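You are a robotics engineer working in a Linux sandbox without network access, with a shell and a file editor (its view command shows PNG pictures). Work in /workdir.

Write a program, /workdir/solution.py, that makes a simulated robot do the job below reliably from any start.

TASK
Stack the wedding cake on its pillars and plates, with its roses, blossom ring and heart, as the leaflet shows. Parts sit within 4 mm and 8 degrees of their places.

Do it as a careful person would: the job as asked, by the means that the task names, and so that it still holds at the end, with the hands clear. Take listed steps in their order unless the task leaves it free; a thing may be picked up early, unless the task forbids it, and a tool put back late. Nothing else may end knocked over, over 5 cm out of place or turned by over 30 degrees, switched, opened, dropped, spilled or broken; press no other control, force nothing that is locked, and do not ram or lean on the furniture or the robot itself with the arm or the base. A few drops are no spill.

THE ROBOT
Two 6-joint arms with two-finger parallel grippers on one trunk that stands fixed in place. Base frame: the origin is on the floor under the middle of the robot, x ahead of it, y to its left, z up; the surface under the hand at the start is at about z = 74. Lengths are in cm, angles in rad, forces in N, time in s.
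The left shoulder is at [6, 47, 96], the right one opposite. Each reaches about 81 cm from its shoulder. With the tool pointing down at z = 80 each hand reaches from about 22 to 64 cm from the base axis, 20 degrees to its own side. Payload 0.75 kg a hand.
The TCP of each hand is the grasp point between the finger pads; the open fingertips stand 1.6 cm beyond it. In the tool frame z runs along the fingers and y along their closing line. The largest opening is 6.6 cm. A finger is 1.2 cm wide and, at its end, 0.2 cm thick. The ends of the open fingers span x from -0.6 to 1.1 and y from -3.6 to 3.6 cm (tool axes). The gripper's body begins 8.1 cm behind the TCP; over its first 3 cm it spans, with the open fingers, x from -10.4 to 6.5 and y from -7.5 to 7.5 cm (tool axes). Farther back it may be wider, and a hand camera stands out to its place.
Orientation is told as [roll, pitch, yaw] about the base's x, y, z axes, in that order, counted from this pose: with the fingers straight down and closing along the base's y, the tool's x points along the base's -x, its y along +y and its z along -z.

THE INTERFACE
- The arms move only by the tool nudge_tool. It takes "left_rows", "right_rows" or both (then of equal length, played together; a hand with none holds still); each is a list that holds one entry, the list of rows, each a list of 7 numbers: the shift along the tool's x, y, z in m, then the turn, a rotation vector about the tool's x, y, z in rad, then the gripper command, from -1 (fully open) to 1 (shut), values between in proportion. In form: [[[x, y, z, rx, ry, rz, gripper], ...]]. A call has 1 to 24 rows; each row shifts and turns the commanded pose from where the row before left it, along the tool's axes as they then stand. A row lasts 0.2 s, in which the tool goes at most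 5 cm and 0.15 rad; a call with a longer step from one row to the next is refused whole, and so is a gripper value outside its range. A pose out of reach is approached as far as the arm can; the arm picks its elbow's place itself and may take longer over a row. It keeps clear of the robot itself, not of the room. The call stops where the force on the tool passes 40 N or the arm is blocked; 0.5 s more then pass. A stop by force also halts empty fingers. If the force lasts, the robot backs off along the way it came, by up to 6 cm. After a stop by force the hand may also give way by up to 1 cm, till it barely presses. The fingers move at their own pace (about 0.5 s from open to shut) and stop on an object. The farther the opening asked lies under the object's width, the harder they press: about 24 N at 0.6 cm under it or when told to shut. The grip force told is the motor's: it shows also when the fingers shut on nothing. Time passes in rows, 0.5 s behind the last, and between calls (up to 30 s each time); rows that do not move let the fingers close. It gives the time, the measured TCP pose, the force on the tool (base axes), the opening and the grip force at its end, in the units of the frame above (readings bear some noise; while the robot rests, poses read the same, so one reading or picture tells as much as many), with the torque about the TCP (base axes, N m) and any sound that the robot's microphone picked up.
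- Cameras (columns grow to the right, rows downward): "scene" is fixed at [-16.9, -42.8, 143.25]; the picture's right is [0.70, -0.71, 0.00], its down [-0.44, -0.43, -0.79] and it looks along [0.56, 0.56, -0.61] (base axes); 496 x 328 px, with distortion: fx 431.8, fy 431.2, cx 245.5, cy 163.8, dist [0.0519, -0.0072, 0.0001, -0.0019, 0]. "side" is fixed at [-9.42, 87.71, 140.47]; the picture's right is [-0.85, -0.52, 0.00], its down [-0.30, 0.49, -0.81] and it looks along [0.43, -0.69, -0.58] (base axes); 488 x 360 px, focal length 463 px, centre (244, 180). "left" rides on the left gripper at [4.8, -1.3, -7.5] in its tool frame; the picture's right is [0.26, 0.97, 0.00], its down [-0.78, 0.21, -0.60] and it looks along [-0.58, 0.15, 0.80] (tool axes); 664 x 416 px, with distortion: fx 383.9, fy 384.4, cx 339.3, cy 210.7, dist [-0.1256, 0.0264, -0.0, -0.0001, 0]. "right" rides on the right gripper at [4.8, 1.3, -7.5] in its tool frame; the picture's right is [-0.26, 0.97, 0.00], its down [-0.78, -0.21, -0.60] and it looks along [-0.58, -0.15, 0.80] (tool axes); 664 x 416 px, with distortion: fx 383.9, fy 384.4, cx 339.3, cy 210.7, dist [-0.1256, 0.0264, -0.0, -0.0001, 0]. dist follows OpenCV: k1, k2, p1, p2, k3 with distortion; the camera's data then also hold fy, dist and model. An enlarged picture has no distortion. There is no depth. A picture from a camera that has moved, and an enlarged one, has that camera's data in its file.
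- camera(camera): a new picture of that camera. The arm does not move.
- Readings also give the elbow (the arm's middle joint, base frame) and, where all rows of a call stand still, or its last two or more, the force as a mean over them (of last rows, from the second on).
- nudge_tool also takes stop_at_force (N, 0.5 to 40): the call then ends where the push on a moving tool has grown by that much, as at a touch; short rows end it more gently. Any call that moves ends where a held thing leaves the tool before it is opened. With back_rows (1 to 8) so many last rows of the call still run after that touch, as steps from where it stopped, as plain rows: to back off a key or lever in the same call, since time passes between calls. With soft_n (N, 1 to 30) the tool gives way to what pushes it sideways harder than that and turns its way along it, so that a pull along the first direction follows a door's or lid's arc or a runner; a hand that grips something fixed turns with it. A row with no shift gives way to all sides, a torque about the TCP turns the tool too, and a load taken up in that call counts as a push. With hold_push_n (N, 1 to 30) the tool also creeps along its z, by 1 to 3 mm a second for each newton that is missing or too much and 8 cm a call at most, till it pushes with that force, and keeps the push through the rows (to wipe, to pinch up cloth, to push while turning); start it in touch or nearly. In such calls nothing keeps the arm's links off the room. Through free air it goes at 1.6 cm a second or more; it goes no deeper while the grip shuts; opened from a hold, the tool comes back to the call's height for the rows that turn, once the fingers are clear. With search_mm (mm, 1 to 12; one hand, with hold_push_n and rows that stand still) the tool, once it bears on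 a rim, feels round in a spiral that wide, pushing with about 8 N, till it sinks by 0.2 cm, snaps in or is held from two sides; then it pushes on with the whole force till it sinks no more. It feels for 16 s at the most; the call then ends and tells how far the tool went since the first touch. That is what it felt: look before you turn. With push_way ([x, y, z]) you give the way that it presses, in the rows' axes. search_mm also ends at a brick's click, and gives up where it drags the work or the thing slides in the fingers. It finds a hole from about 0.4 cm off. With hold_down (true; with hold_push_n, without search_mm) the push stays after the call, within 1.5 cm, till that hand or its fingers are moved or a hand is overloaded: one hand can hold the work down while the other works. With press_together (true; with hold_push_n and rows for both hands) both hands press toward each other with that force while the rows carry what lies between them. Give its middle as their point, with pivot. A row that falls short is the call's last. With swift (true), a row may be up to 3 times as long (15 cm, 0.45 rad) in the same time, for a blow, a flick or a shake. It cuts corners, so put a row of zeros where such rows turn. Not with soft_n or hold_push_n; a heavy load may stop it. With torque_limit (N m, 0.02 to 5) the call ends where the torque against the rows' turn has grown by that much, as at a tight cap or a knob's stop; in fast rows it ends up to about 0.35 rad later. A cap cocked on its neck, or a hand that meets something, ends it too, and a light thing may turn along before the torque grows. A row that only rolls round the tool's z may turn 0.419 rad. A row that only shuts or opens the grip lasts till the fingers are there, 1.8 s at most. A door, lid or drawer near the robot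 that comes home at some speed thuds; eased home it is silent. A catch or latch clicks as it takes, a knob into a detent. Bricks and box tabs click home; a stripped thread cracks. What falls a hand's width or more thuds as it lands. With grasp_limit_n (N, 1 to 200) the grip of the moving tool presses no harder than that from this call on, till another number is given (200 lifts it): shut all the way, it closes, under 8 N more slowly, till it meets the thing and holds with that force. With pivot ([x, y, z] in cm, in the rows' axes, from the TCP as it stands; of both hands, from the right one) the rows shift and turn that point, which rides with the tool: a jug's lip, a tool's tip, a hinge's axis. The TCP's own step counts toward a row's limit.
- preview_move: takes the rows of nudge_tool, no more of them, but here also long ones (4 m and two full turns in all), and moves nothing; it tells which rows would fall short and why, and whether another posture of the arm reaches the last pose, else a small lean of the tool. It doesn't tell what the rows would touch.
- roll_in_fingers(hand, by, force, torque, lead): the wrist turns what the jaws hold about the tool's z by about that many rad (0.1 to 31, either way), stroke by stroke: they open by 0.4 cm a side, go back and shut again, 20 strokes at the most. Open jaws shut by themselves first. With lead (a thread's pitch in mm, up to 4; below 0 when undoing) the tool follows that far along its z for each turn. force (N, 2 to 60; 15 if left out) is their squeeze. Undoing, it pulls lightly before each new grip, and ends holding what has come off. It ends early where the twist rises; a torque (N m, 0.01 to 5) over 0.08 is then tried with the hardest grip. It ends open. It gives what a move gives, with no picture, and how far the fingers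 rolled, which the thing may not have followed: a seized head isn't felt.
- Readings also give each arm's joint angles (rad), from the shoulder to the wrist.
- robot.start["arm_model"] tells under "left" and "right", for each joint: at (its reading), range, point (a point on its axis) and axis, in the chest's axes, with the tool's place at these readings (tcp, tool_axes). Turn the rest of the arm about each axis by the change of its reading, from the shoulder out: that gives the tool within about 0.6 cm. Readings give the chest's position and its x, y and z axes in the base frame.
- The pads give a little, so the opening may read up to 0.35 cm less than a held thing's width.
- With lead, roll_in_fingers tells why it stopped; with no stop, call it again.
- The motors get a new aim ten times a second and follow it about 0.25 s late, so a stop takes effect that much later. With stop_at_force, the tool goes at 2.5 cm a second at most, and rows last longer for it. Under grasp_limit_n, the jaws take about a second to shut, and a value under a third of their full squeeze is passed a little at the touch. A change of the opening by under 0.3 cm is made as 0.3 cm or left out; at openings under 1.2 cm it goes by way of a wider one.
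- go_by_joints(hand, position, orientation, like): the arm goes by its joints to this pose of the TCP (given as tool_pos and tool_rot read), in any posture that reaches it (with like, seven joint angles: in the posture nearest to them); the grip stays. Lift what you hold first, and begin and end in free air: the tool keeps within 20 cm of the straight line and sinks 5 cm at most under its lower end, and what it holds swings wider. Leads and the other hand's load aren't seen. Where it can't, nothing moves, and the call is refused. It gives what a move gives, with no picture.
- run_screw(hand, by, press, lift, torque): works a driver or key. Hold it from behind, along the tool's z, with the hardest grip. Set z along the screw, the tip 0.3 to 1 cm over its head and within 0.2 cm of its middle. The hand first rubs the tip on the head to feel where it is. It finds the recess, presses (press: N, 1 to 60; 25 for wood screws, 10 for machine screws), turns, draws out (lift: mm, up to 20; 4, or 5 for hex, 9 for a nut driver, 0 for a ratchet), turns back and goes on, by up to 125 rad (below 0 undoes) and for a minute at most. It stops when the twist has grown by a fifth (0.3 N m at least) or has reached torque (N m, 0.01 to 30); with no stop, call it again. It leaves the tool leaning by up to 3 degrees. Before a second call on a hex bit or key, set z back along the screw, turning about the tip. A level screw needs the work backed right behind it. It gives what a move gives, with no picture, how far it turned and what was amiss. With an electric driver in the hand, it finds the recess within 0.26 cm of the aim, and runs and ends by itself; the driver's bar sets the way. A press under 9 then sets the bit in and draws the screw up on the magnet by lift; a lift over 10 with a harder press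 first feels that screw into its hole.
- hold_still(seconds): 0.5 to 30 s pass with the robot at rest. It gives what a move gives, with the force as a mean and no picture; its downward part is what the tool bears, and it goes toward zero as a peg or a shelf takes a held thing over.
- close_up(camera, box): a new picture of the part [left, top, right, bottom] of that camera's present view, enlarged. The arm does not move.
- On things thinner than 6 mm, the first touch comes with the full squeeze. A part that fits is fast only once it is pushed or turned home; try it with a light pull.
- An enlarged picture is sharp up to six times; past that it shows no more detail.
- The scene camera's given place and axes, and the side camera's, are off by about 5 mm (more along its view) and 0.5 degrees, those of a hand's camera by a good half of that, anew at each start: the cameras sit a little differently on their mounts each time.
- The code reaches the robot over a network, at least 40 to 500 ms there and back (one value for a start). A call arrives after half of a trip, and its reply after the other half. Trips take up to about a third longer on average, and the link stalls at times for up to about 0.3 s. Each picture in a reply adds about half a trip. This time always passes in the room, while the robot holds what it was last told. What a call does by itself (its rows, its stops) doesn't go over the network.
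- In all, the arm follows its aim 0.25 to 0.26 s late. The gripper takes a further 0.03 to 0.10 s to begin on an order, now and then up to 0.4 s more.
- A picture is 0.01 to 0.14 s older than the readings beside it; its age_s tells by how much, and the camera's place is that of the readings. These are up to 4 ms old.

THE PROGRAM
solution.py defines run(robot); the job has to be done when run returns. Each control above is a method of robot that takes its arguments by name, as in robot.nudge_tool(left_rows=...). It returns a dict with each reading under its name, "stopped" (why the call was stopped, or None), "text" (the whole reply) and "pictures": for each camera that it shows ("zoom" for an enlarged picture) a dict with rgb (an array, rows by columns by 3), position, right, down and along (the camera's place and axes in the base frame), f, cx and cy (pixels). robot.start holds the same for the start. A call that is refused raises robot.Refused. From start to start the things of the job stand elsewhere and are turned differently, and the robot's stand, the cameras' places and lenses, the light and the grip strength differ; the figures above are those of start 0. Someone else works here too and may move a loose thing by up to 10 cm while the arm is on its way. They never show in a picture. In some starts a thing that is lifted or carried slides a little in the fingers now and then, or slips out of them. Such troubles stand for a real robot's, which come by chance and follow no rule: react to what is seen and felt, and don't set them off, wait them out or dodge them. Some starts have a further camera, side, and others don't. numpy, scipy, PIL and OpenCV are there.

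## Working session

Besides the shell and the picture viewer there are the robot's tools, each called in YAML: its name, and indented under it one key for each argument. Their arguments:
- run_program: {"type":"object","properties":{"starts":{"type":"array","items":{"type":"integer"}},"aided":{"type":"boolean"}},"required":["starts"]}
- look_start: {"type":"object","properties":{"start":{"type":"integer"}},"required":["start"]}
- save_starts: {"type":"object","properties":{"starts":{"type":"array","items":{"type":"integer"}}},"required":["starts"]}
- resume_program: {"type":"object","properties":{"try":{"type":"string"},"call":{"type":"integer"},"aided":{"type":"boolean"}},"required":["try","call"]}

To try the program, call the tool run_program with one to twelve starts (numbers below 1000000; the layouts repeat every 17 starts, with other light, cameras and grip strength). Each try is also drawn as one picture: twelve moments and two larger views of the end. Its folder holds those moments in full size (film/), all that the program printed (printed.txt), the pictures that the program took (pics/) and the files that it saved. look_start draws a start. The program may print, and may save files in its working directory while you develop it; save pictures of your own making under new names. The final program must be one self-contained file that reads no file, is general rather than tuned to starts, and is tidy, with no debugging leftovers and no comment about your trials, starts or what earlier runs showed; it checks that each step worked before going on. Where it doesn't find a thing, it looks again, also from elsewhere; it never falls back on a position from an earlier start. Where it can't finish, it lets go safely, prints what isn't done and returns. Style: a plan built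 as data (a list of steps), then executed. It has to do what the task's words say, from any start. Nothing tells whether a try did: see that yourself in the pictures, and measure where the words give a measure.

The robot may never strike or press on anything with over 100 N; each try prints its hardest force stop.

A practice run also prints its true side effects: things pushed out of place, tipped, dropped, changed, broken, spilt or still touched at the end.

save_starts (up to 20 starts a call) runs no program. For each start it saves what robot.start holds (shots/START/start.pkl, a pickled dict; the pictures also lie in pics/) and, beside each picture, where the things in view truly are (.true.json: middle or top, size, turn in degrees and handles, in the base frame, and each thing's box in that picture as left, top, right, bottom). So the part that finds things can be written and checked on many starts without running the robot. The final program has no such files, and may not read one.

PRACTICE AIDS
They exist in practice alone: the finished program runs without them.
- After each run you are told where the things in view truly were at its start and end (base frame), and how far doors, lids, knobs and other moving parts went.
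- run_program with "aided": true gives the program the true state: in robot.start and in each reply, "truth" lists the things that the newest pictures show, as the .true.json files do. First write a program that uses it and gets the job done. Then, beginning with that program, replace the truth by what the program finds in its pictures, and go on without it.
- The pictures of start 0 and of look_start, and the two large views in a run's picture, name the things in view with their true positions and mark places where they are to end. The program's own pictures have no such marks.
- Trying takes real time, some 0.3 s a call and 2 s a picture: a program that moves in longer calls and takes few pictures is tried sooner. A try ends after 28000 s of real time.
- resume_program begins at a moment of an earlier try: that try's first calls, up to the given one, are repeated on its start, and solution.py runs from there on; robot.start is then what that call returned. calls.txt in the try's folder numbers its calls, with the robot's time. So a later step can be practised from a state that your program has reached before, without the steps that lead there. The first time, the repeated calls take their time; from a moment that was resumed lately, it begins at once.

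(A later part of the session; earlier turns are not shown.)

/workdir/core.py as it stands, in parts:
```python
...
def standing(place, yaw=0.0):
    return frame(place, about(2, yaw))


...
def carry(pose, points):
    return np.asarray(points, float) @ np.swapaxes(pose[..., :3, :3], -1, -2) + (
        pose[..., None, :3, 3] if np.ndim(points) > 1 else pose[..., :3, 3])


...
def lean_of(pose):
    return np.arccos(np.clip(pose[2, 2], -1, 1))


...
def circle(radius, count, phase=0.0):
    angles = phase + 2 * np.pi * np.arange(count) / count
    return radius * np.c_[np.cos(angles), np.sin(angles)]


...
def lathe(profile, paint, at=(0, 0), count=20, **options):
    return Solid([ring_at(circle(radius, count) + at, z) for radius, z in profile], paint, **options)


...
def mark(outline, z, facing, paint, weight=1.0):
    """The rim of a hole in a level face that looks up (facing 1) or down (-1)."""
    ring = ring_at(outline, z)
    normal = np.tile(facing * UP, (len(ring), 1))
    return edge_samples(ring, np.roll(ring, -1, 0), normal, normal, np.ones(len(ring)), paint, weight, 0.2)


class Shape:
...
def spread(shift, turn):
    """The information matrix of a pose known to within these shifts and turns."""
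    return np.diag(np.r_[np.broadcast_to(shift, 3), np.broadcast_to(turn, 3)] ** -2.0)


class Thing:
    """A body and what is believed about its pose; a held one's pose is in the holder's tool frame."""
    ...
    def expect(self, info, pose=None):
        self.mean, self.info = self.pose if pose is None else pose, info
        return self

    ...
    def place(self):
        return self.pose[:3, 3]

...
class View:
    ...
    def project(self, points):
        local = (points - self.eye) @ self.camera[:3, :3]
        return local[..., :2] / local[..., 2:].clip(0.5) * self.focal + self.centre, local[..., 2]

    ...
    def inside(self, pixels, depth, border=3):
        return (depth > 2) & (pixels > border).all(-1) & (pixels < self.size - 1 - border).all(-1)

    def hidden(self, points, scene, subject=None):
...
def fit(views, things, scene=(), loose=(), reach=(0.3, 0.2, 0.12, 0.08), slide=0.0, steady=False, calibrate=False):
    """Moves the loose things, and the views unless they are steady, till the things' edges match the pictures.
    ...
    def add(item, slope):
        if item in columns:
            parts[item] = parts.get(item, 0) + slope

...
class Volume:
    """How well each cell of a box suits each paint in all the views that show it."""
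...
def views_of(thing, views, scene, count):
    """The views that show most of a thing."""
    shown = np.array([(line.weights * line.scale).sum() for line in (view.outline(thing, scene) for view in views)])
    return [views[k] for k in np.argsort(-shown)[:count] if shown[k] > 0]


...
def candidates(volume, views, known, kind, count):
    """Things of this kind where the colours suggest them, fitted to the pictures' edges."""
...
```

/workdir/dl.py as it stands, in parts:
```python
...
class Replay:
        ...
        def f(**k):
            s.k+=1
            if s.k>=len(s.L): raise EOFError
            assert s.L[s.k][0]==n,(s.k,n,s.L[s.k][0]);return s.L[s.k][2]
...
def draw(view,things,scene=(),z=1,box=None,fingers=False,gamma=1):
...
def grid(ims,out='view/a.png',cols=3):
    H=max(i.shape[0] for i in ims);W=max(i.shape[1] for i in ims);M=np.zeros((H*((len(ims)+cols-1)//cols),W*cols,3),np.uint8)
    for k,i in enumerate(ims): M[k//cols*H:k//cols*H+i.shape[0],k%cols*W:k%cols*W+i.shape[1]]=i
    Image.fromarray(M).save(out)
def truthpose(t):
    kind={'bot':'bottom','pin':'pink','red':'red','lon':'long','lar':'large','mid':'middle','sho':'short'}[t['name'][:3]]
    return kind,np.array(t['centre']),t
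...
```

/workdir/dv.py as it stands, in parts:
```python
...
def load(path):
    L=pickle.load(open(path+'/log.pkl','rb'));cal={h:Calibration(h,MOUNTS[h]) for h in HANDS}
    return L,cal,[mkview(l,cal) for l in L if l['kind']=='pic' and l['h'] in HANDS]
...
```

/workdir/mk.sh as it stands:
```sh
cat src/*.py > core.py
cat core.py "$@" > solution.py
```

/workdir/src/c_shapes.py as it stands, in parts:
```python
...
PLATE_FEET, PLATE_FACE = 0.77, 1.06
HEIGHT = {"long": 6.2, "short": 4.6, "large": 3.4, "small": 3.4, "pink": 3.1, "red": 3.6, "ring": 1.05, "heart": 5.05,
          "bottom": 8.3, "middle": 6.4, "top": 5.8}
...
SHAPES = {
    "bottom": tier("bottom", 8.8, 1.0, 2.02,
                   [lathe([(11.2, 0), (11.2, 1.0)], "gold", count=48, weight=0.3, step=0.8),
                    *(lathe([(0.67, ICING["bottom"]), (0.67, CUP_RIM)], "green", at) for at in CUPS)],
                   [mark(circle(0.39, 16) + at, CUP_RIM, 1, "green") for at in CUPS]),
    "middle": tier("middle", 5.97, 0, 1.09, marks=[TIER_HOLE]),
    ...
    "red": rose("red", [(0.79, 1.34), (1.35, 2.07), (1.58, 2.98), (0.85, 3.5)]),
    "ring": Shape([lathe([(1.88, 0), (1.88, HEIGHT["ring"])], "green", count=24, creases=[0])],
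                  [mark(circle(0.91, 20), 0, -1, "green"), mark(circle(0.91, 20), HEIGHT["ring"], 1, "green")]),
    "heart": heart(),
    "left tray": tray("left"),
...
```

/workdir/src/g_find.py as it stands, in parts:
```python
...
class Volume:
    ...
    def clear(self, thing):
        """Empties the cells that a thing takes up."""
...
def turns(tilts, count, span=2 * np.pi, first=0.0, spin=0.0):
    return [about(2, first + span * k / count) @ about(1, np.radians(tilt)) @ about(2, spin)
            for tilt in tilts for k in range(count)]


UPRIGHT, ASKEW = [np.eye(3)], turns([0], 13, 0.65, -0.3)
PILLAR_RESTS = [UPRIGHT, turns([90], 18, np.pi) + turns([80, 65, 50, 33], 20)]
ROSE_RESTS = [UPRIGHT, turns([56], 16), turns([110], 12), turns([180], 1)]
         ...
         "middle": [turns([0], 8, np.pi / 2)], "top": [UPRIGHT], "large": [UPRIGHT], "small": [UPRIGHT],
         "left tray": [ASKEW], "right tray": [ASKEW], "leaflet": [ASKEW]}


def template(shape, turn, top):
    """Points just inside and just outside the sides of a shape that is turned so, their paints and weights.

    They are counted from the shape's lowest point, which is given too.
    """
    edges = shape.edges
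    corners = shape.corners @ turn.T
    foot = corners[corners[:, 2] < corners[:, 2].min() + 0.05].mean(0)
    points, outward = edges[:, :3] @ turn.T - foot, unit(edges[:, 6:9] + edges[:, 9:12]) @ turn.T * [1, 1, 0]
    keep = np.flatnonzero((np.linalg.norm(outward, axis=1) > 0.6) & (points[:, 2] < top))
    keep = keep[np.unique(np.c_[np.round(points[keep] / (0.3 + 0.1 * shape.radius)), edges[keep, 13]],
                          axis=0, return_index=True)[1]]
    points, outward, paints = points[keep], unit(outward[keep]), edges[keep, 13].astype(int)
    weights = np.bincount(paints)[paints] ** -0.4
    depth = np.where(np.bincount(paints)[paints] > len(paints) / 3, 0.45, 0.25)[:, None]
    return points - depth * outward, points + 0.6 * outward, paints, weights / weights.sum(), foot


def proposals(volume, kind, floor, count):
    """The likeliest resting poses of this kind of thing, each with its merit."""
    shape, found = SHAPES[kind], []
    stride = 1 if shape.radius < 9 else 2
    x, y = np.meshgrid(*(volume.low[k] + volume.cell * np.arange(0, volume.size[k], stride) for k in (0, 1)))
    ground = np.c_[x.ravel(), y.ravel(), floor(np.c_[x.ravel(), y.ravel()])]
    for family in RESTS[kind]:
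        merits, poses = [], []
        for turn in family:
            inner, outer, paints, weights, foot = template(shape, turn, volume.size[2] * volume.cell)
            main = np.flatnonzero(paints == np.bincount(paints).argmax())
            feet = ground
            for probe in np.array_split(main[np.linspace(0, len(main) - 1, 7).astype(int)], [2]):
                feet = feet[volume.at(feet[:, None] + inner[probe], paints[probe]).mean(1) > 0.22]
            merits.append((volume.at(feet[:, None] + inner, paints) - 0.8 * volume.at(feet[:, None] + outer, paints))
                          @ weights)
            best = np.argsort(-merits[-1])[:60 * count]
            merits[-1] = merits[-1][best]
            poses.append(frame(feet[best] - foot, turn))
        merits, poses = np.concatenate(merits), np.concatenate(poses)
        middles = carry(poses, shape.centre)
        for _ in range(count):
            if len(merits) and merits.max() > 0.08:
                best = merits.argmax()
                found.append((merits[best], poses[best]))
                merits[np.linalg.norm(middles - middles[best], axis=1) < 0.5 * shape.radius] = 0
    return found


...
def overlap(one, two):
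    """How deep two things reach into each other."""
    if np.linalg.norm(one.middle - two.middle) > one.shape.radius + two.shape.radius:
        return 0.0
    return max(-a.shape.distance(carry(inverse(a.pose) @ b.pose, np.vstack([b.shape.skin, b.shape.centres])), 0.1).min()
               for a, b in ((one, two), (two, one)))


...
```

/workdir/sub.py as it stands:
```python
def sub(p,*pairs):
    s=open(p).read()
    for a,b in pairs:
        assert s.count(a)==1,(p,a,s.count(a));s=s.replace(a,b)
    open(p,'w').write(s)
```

View /workdir/view/a.png

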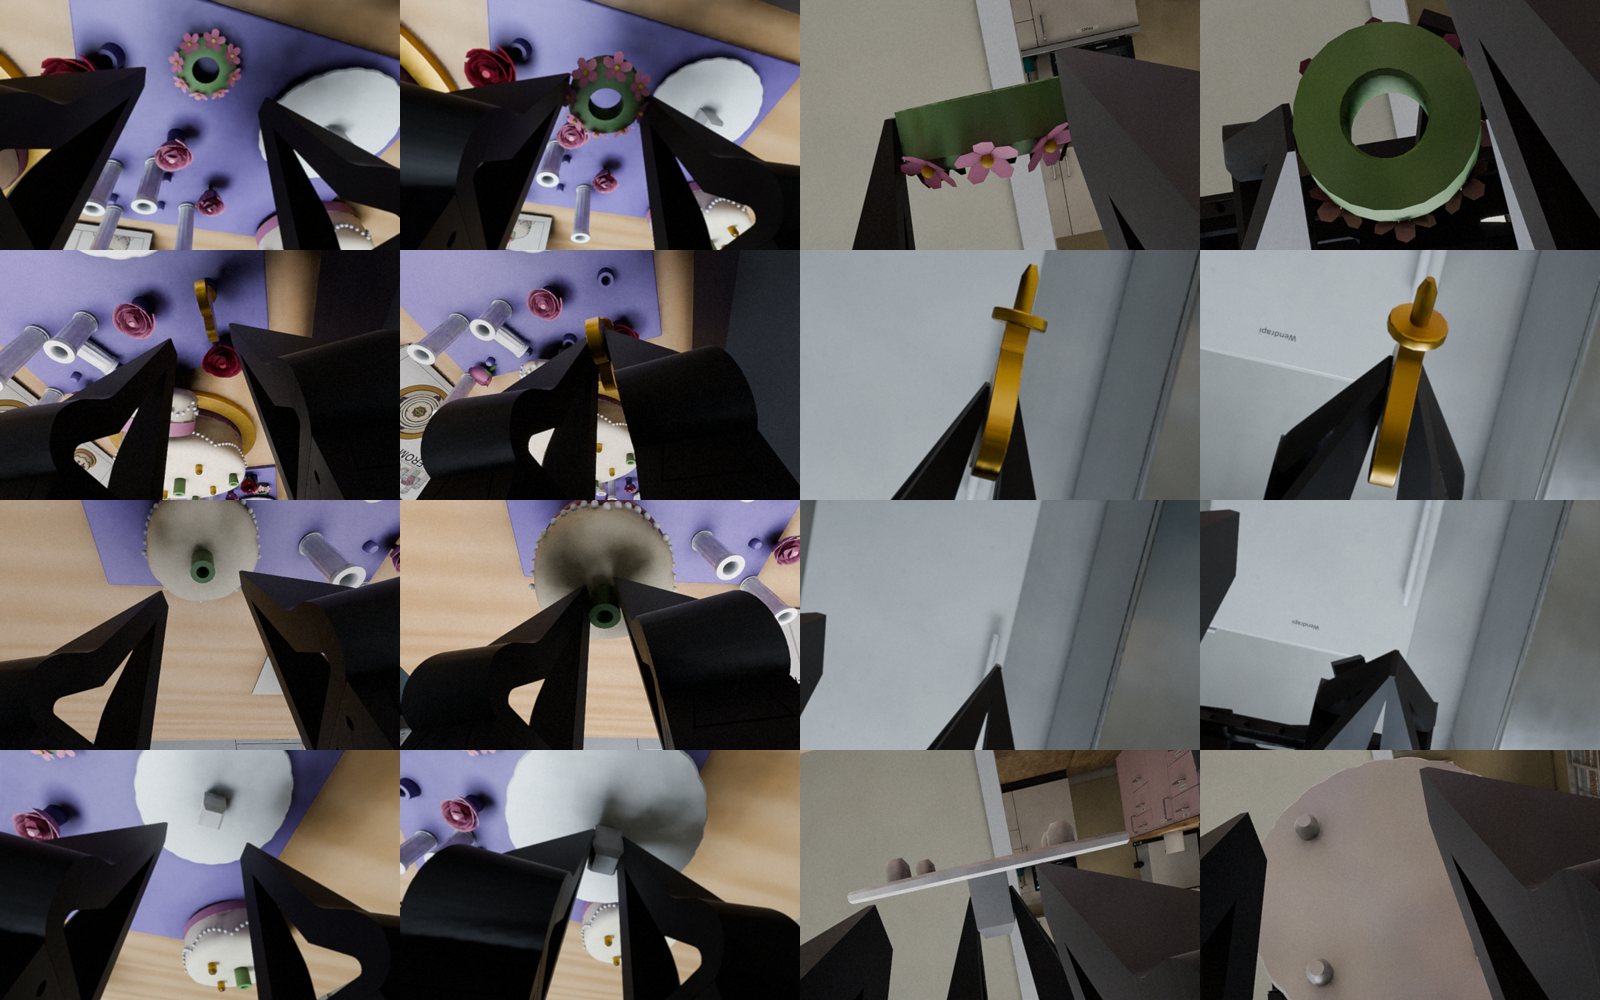

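```bash
cd /workdir; cat > t12.py <<'EOF'
from dl import *
import core
for s in (1,4,5,6,9,10,12,13,15,16):
    things,V,T=pickle.load(open(f'/tmp/s{s}.pkl','rb'));c=things[0]
    vol=Volume(V,[19,c.place[1]-50,74.2],[c.place[0]+24,c.place[1]+50,81.2],0.3,[c,things[3]])
    t=max(candidates(vol,V,things,'ring',3),key=lambda t:t.score);out=[]
    for r in(0.85,0.9,0.95):
        u=Thing('ring',standing(t.place));u.shape=Shape([lathe([(1.88,0),(1.88,0.9)],'green',weight=0)],[mark(circle(r,20),1.05,1,'dark',3)])
        u.expect(spread([.5,.5,.5],.001));fit(views_of(t,V,things,10),[u],things,[u],reach=(.4,.3,.2,.1,.08),steady=True);out+=[u.place[2]+1.05-74.8,u.score]
    t=max(candidates(vol,V,things,'top',3),key=lambda t:t.score)
    u=Thing('top',standing(t.place));u.shape=Shape([lathe([(0.79,4),(0.79,5.8)],'green',creases=[1])],[mark(circle(0.38,16),5.8,1,'green')])
    u.expect(spread([.5,.5,.5],.001));fit(views_of(t,V,things,10),[u],things,[u],reach=(.4,.3,.2,.1,.08),steady=True)
    print(s,np.array(out),'top socket',round(u.place[2]+5.8-74.8,2),round(u.score,2),round(t.place[2]-74.8,2))
EOF
python3 t12.py
```

```text
1 [1.28 0.69 1.26 0.53 1.28 0.43] top socket 5.73 0.69 -0.04
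4 [1.33 0.79 1.29 0.58 1.29 0.46] top socket 5.52 0.61 -0.27Traceback (most recent call last):
  File "/workdir/t12.py", line 6, in <module>
    t=max(candidates(vol,V,things,'ring',3),key=lambda t:t.score);out=[]
ValueError: max() iterable argument is empty
```

```bash
cd /workdir; cat > t13.py <<'EOF'
from dl import *
ims=[]
for s in (1,5,6,10,12,13,15,16):
    things,V,T=pickle.load(open(f'/tmp/s{s}.pkl','rb'));c=things[0]
    p=things[1].place+[-9.3,-3.7,0]
    vol=Volume(V,[p[0]-6,p[1]-6,74.2],[p[0]+6,p[1]+6,77],0.3,[c,things[3]])
    v=min(V,key=lambda v:np.linalg.norm(v.eye-p)+99*(not v.inside(*v.project(p[None]),60)[0])+99*v.hidden(p[None]+[0,0,2],[])[0])
    q=v.project(p[None])[0][0];ims.append(draw(v,[],z=1,box=[q[0]-80,q[1]-80,q[0]+80,q[1]+80]))
    for k in(2,3,4,5,6,7,8):
        a=vol.cells[k]/255.;ims.append(cv2.resize(np.uint8(((a[...,:5]-0.12).clip(0)@np.array([[1,1,1],[0,1,0],[1,.8,0],[1,.3,1],[1,0,0]])).clip(0,1)*255),None,fx=4,fy=4,interpolation=0))
grid(ims,cols=8)
EOF
python3 t13.py
```

```text
(no output)
```

View /workdir/view/a.png

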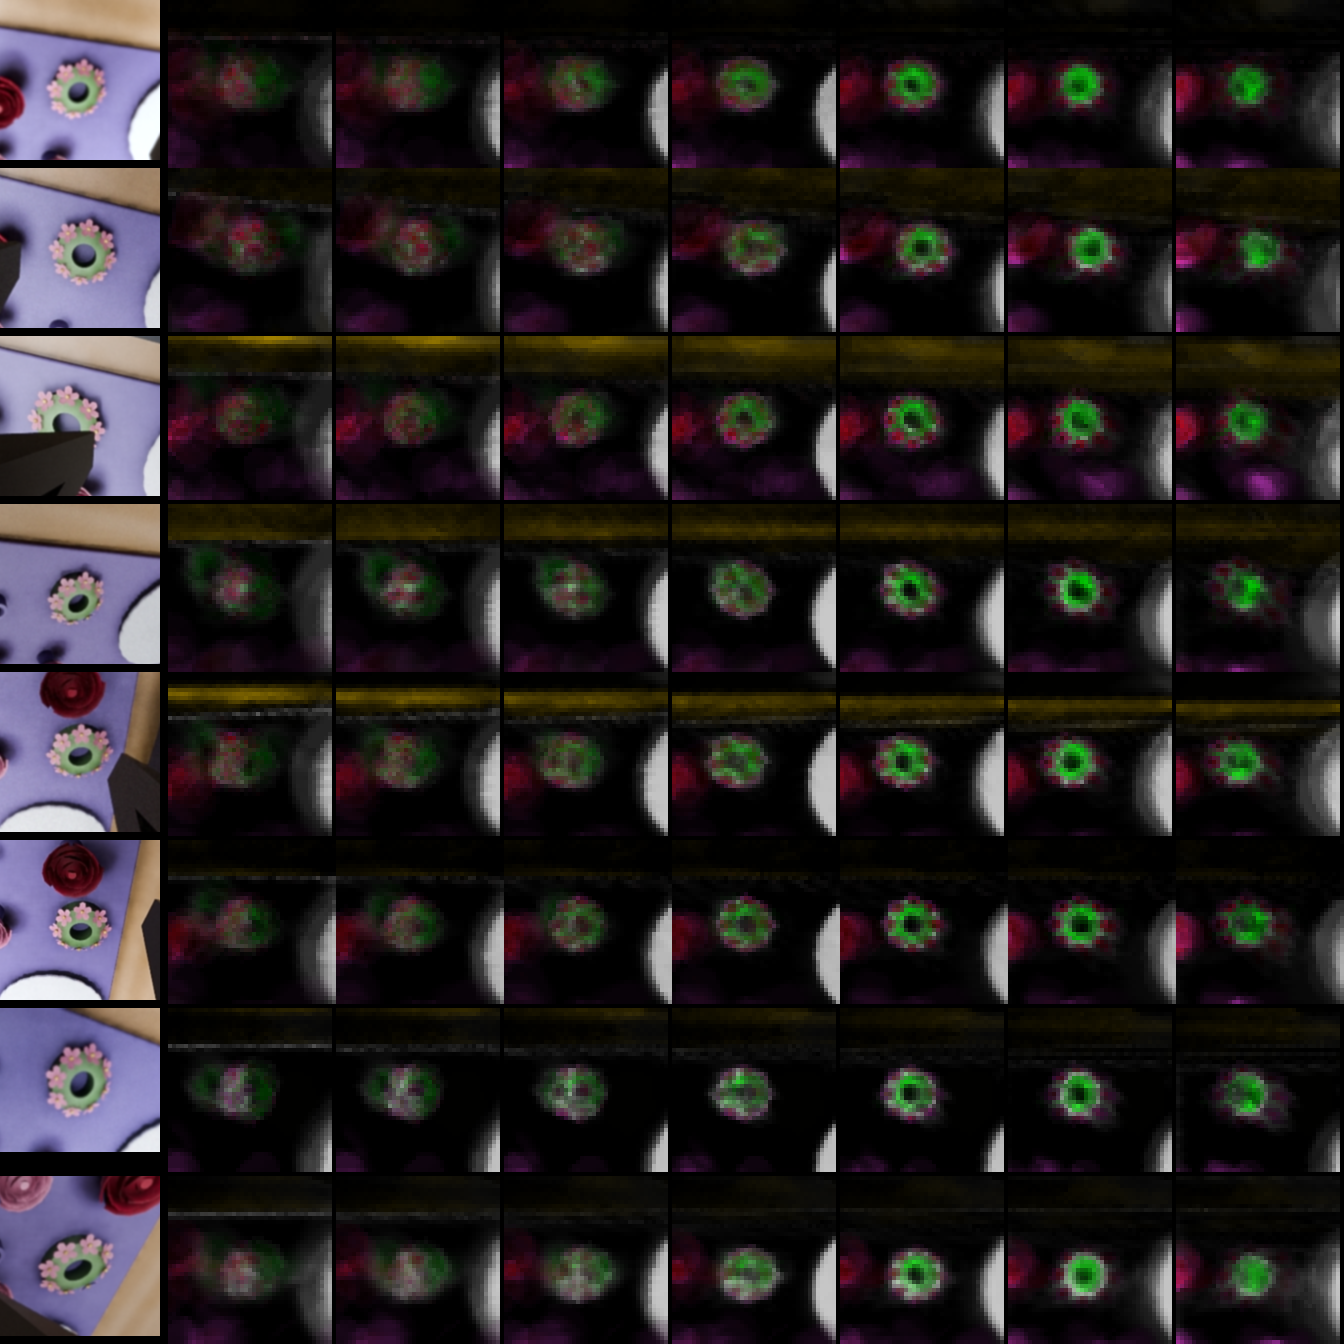

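```bash
cd /workdir; python3 - <<'EOF'
from sub import sub
sub('src/c_shapes.py',('''    "ring": Shape([lathe([(1.88, 0), (1.88, HEIGHT["ring"])], "green", count=24, creases=[0])],
                  [mark(circle(0.91, 20), 0, -1, "green"), mark(circle(0.91, 20), HEIGHT["ring"], 1, "green")]),
''','''    "ring": Shape([lathe([(1.88, 0), (1.88, 0.85)], "green", count=24, creases=[0], weight=0.5),
                   lathe([(1.95, 0.85), (1.95, 1.1), (1.1, HEIGHT["ring"] - 0.01)], "pink", weight=0)],
                  [mark(circle(1.05, 20), 0, -1, "dark"), mark(circle(0.86, 20), HEIGHT["ring"], 1, "dark", 2)]),
'''),('"ring": 1.05','"ring": 1.3'))
sub('src/g_find.py',('''PILLAR_RESTS = [UPRIGHT, turns([90], 18, np.pi) + turns([80, 65, 50, 33], 20)]''','''PILLAR_RESTS = [UPRIGHT, turns([90], 18, np.pi), turns([78, 66], 24), turns([52, 35], 16)]'''),
('''def template(shape, turn, top):''','''PLAIN_COLOUR = {"ring": lathe([(1.45, 1.25), (1.45, 1.45)], "green")}


def template(kind, turn, top):'''),('''    edges = shape.edges
    corners = shape.corners @ turn.T''','''    shape = SHAPES[kind]
    edges, corners = PLAIN_COLOUR.get(kind, shape).edges, shape.corners @ turn.T'''),
('template(shape, turn, volume','template(kind, turn, volume'),
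('''"leaflet": [ASKEW]}


PLAIN''','''"leaflet": [ASKEW]}
PLAIN'''))
EOF
cat >> src/g_find.py <<'EOF'


def find_parts(views, known, wanted, low, high):
    """Finds as many of the wanted kinds of parts as it can in this box, the large ones first."""
    found, wanted = [], list(wanted)
    for kinds, least in ((LARGE, 0.5), (SMALL, 0.75), (SMALL, 0.5)):
        kinds, scene = [kind for kind in kinds if kind in wanted], known + found
        if kinds:
            volume = Volume(views, low, high, 0.3, [t for t in scene if t.kind in (*LARGE, "bottom", "leaflet")])
            for thing in scene:
                if thing.kind in SMALL:
                    volume.clear(thing)
            pool = [t for kind in kinds for t in candidates(volume, views, scene, kind, wanted.count(kind) + 2)]
            for thing in sorted(pool, key=likeness, reverse=True):
                if thing.kind in wanted and likeness(thing) > least and all(overlap(thing, t) < 0.45 for t in found):
                    found.append(thing)
                    wanted.remove(thing.kind)
    return found


def likeness(thing):
    """About 1 for a thing whose edges and colours are there, and less for one that only seems so."""
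    score, merit = USUAL[thing.kind]
    return (thing.score / score) ** 0.7 * min(thing.merit / merit, 1.2) ** 0.4
EOF
python3 - <<'EOF'
from sub import sub
sub('/workdir/src/g_find.py',('''PLAIN_COLOUR = {''','''LARGE, SMALL = ("middle", "top", "large", "small"), ("ring", "red", "pink", "heart", "long", "short")
USUAL = {"middle": (0.6, 0.3), "top": (0.5, 0.35), "large": (0.55, 0.4), "small": (0.6, 0.4), "ring": (0.45, 0.4),
         "red": (0.27, 0.33), "pink": (0.23, 0.4), "heart": (0.32, 0.17), "long": (0.6, 0.4), "short": (0.63, 0.4)}
PLAIN_COLOUR = {'''))
EOF
sh mk.sh; cat > t10.py <<'EOF'
from dl import *
INV=['middle','top','large','small','ring','heart']+['red']*2+['pink','long','short']*4
for s in map(int,sys.argv[1:]):
    things,V,T=pickle.load(open(f'/tmp/s{s}.pkl','rb'));c=things[0];t0=time.time()
    off=np.array(T[0]['centre'])-c.place;off[2]=0
    F=find_parts(V,things,INV,[19,c.place[1]-50,74.2],[c.place[0]+24,c.place[1]+50,81.2]);o=[];used=set()
    for t in F:
        mid=carry(t.pose,[0,0,HEIGHT[t.kind]/2])+off
        d=[np.linalg.norm(mid-np.array(x['centre'])) if truthpose(x)[0]==t.kind else 99 for x in T];k=np.argmin(d);le=np.degrees(lean_of(t.pose))
        if min(d)<1.5: used.add(k)
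        ok=min(d)<0.5 and min(abs(le-T[k]['tilt']),abs(180-le-T[k]['tilt']))<5
        o.append('%s %.2f(%.2f,%.2f)'%(t.kind,likeness(t),t.score,t.merit)+(('L%d'%le if le>5 else '') if ok else ' lean%.0f %s'%(le,'!!%.2f/%d'%(min(d),T[k]['tilt']) if min(d)<1.5 else mid.round(1))))
    print(s,len(F),'%.0fs'%(time.time()-t0),'; '.join(o),'MISSED',[(x['name'],x['centre'],x['tilt']) for k,x in enumerate(T) if k and k not in used])
    pickle.dump((things+F,V,T),open(f'/tmp/p{s}.pkl','wb'))
EOF
python3 t10.py 1 4 5 6 9 > /tmp/a.txt & python3 t10.py 10 12 13 15 16 > /tmp/b.txt; wait; cat /tmp/a.txt /tmp/b.txt
```

```text
1 20 14s large 1.18(0.66,0.44); top 1.12(0.56,0.37) lean1 [ 45.9 -15.9  77.7]; small 1.02(0.60,0.42) lean0 [29.8 49.5 76.6]; middle 0.98(0.58,0.30); ring 1.23(0.56,0.46) lean3 [27.4 39.  75.4]; red 1.19(0.33,0.36); long 1.11(0.63,0.53); long 1.09(0.61,0.51); pink 1.08(0.25,0.42); red 1.04(0.28,0.35); pink 1.02(0.24,0.39); long 1.02(0.62,0.40); heart 1.00(0.29,0.22) lean88 [42.5 -5.4 75.6]; long 1.00(0.58,0.43); short 1.00(0.58,0.45); pink 0.99(0.23,0.40); short 0.96(0.59,0.41) lean1 [39.3 -4.9 77.2]; pink 0.93(0.21,0.38); short 0.76(0.41,0.43)L86; short 0.77(0.54,0.28) MISSED []
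4 20 18s middle 1.10(0.68,0.30); small 1.07(0.63,0.43) lean0 [25.6 43.  76.6]; top 1.02(0.49,0.38) lean1 [ 38.1 -22.3  77.4]; large 0.95(0.53,0.38); ring 1.33(0.63,0.46) lean3 [23.6 32.4 75.5]; red 1.16(0.30,0.41); long 1.14(0.65,0.64); long 1.13(0.64,0.59); pink 1.11(0.26,0.42); short 1.11(0.66,0.55); short 1.10(0.65,0.49) lean1 [40.7 -9.1 77. ]; short 1.09(0.64,0.60); heart 1.08(0.32,0.21) lean1 [ 23.6 -11.1  77.4]; long 1.08(0.60,0.51); pink 1.02(0.22,0.46); long 0.98(0.52,0.54)L90; pink 0.91(0.18,0.48); red 0.80(0.22,0.27); pink 0.80(0.19,0.32); short 0.76(0.44,0.38) MISSED []
5 20 23s large 1.15(0.65,0.43); top 1.14(0.59,0.36) lean1 [ 40.5 -21.   77.6]; small 1.10(0.64,0.45) lean0 [28.2 45.8 76.6]; middle 1.09(0.72,0.27); ring 1.20(0.62,0.36) lean2 [25.  35.5 75.5]; heart 1.19(0.38,0.20) lean1 [ 24.7 -11.4  77.5]; long 1.17(0.67,0.62); red 1.15(0.35,0.29); long 1.12(0.64,0.57); long 1.11(0.64,0.47); short 1.11(0.66,0.53); pink 1.10(0.27,0.39); short 1.09(0.64,0.55); pink 1.08(0.25,0.43); long 1.07(0.65,0.41); pink 1.06(0.26,0.38); short 0.96(0.54,0.47)L88; red 0.94(0.27,0.29); pink 0.89(0.21,0.34)L53; short 0.98(0.63,0.38) lean1 [ 35.6 -11.5  77.1] MISSED []
6 20 18s small 1.15(0.68,0.46) lean0 [26.7 42.9 76.6]; large 1.11(0.61,0.43); top 1.06(0.54,0.36) lean1 [ 40.5 -21.2  77.6]; middle 0.97(0.65,0.24) lean0 !!0.62/0; ring 1.25(0.64,0.38) lean2 [24.4 32.4 75.5]; red 1.23(0.34,0.37); heart 1.22(0.38,0.23) lean1 [ 24.7 -11.5  77.4]; long 1.15(0.66,0.51); red 1.13(0.35,0.28); short 1.12(0.67,0.50); long 1.10(0.62,0.51); short 1.07(0.62,0.51); long 1.04(0.57,0.52); long 1.00(0.54,0.50); pink 0.98(0.22,0.43); pink 0.94(0.22,0.37); pink 0.87(0.19,0.40); pink 0.80(0.17,0.39); short 1.01(0.62,0.43); short 0.93(0.58,0.38) lean1 [ 37.1 -10.3  77.2] MISSED []
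9 19 17s large 1.15(0.65,0.43); small 1.12(0.65,0.46) lean0 [31.  47.9 76.5]; top 1.10(0.55,0.37) lean1 [ 45.8 -15.8  77.5]; middle 0.98(0.58,0.30); ring 1.36(0.68,0.42) lean0 [28.9 37.4 75.5]; pink 1.29(0.32,0.44); pink 1.28(0.31,0.43); red 1.17(0.35,0.31); long 1.10(0.62,0.51); long 1.08(0.61,0.47); long 1.05(0.64,0.40); pink 1.03(0.24,0.39); heart 0.98(0.35,0.14) lean1 [29.8 -6.7 77.5]; long 0.97(0.59,0.38); short 0.94(0.65,0.33); red 0.94(0.25,0.32); short 0.94(0.65,0.33); pink 0.88(0.21,0.35); short 0.79(0.60,0.24) lean1 [42.5 -7.  77.1] MISSED [('short pillar', [41.8, 26.6, 75.6], 73)]
10 20 17s large 1.10(0.62,0.42); small 1.06(0.60,0.46) lean0 [30.5 39.  76.6]; top 1.02(0.52,0.34) lean1 [ 45.7 -25.9  77.6]; middle 0.83(0.61,0.19)L6; ring 1.29(0.62,0.44) lean2 [28.4 28.4 75.5]; long 1.16(0.67,0.60); long 1.16(0.67,0.53); long 1.13(0.65,0.56); heart 1.12(0.36,0.19) lean1 [ 29.9 -16.5  77.5]; long 1.08(0.60,0.51); pink 1.07(0.25,0.42); short 1.04(0.60,0.53); short 1.02(0.58,0.54); short 0.98(0.55,0.58); pink 0.98(0.21,0.43); pink 0.96(0.21,0.41); red 0.84(0.22,0.29); pink 0.83(0.20,0.33)L54; short 1.04(0.60,0.51) lean1 [ 40.8 -16.6  77.1]; red 0.72(0.18,0.31) MISSED []
12 19 35s small 1.07(0.65,0.41) lean0 [23.5 52.4 76.6]; top 1.04(0.53,0.35) lean0 [ 41.4 -12.6  77.6]; large 1.03(0.56,0.42); ring 1.34(0.65,0.44) lean1 [21.9 41.7 75.6]; long 1.15(0.66,0.53); long 1.09(0.61,0.51); red 1.08(0.28,0.37); short 1.07(0.67,0.42); long 1.05(0.60,0.46); long 1.05(0.62,0.42); pink 1.03(0.26,0.36); short 1.01(0.61,0.44) lean1 [35.9 -1.6 77.1]; red 0.98(0.25,0.35); heart 0.92(0.33,0.13) lean1 [25.1 -1.6 77.5]; short 0.91(0.50,0.47)L90; pink 0.89(0.19,0.44); pink 0.86(0.20,0.36); pink 0.83(0.17,0.43); short 0.97(0.62,0.38) MISSED [('middle cake tier', [41.0, 60.9, 77.9], 7)]
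13 20 19s small 1.14(0.69,0.44) lean0 [30.1 37.9 76.5]; large 1.05(0.58,0.42); top 1.04(0.52,0.36) lean1 [ 46.  -25.9  77.5]; middle 1.03(0.64,0.29); ring 1.43(0.71,0.45) lean1 [27.8 27.4 75.5]; pink 1.32(0.33,0.44); red 1.25(0.35,0.37); heart 1.24(0.39,0.22) lean0 [ 30.1 -16.6  77.5]; long 1.15(0.66,0.49); short 1.14(0.69,0.47); pink 1.14(0.25,0.47); short 1.11(0.66,0.53); long 1.11(0.62,0.53); long 1.11(0.63,0.47)L89; long 1.09(0.61,0.57); short 1.09(0.64,0.55); pink 0.98(0.21,0.43); red 0.88(0.22,0.35); pink 0.77(0.16,0.39); short 1.00(0.60,0.44) lean2 [ 41.  -16.6  77.1] MISSED []
15 18 19s small 1.08(0.61,0.47) lean0 [29.8 38.1 76.6]; large 1.08(0.58,0.44); top 1.00(0.49,0.37) lean1 [ 40.7 -25.8  77.6]; middle 0.61(0.37,0.20); ring 1.21(0.60,0.39) lean2 [23.9 27.4 75.4]; long 1.07(0.60,0.49); pink 1.04(0.23,0.45); long 1.01(0.55,0.55); long 1.01(0.57,0.44); short 0.97(0.61,0.39); pink 0.96(0.22,0.39); heart 0.90(0.25,0.20) lean1 [ 25.  -16.4  77.1]; long 0.89(0.56,0.34); short 0.84(0.49,0.41)L54; pink 0.84(0.20,0.33); red 0.81(0.23,0.26); pink 0.78(0.16,0.39); short 0.71(0.38,0.41) MISSED [('red sugar rose', [36.0, 24.1, 76.6], 0)]
16 20 23s large 1.18(0.66,0.44); top 1.10(0.59,0.33) lean1 [ 46.  -21.1  77.6]; small 1.03(0.60,0.44) lean0 [31.1 42.8 76.6]; middle 0.98(0.60,0.29); pink 1.28(0.30,0.47); ring 1.27(0.64,0.40) lean2 [29.9 32.7 75.5]; heart 1.20(0.37,0.24) lean0 [ 30.3 -11.6  77.5]; pink 1.16(0.26,0.47); long 1.12(0.63,0.63); long 1.09(0.61,0.59); long 1.08(0.65,0.43); long 1.07(0.62,0.45); short 1.04(0.60,0.53); short 1.03(0.59,0.54); red 0.96(0.25,0.34); red 0.90(0.21,0.39); pink 0.84(0.18,0.41)L55; short 1.07(0.66,0.44); short 1.01(0.60,0.44) lean1 [ 41.  -11.8  77.2]; pink 0.69(0.14,0.38) MISSED []
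```

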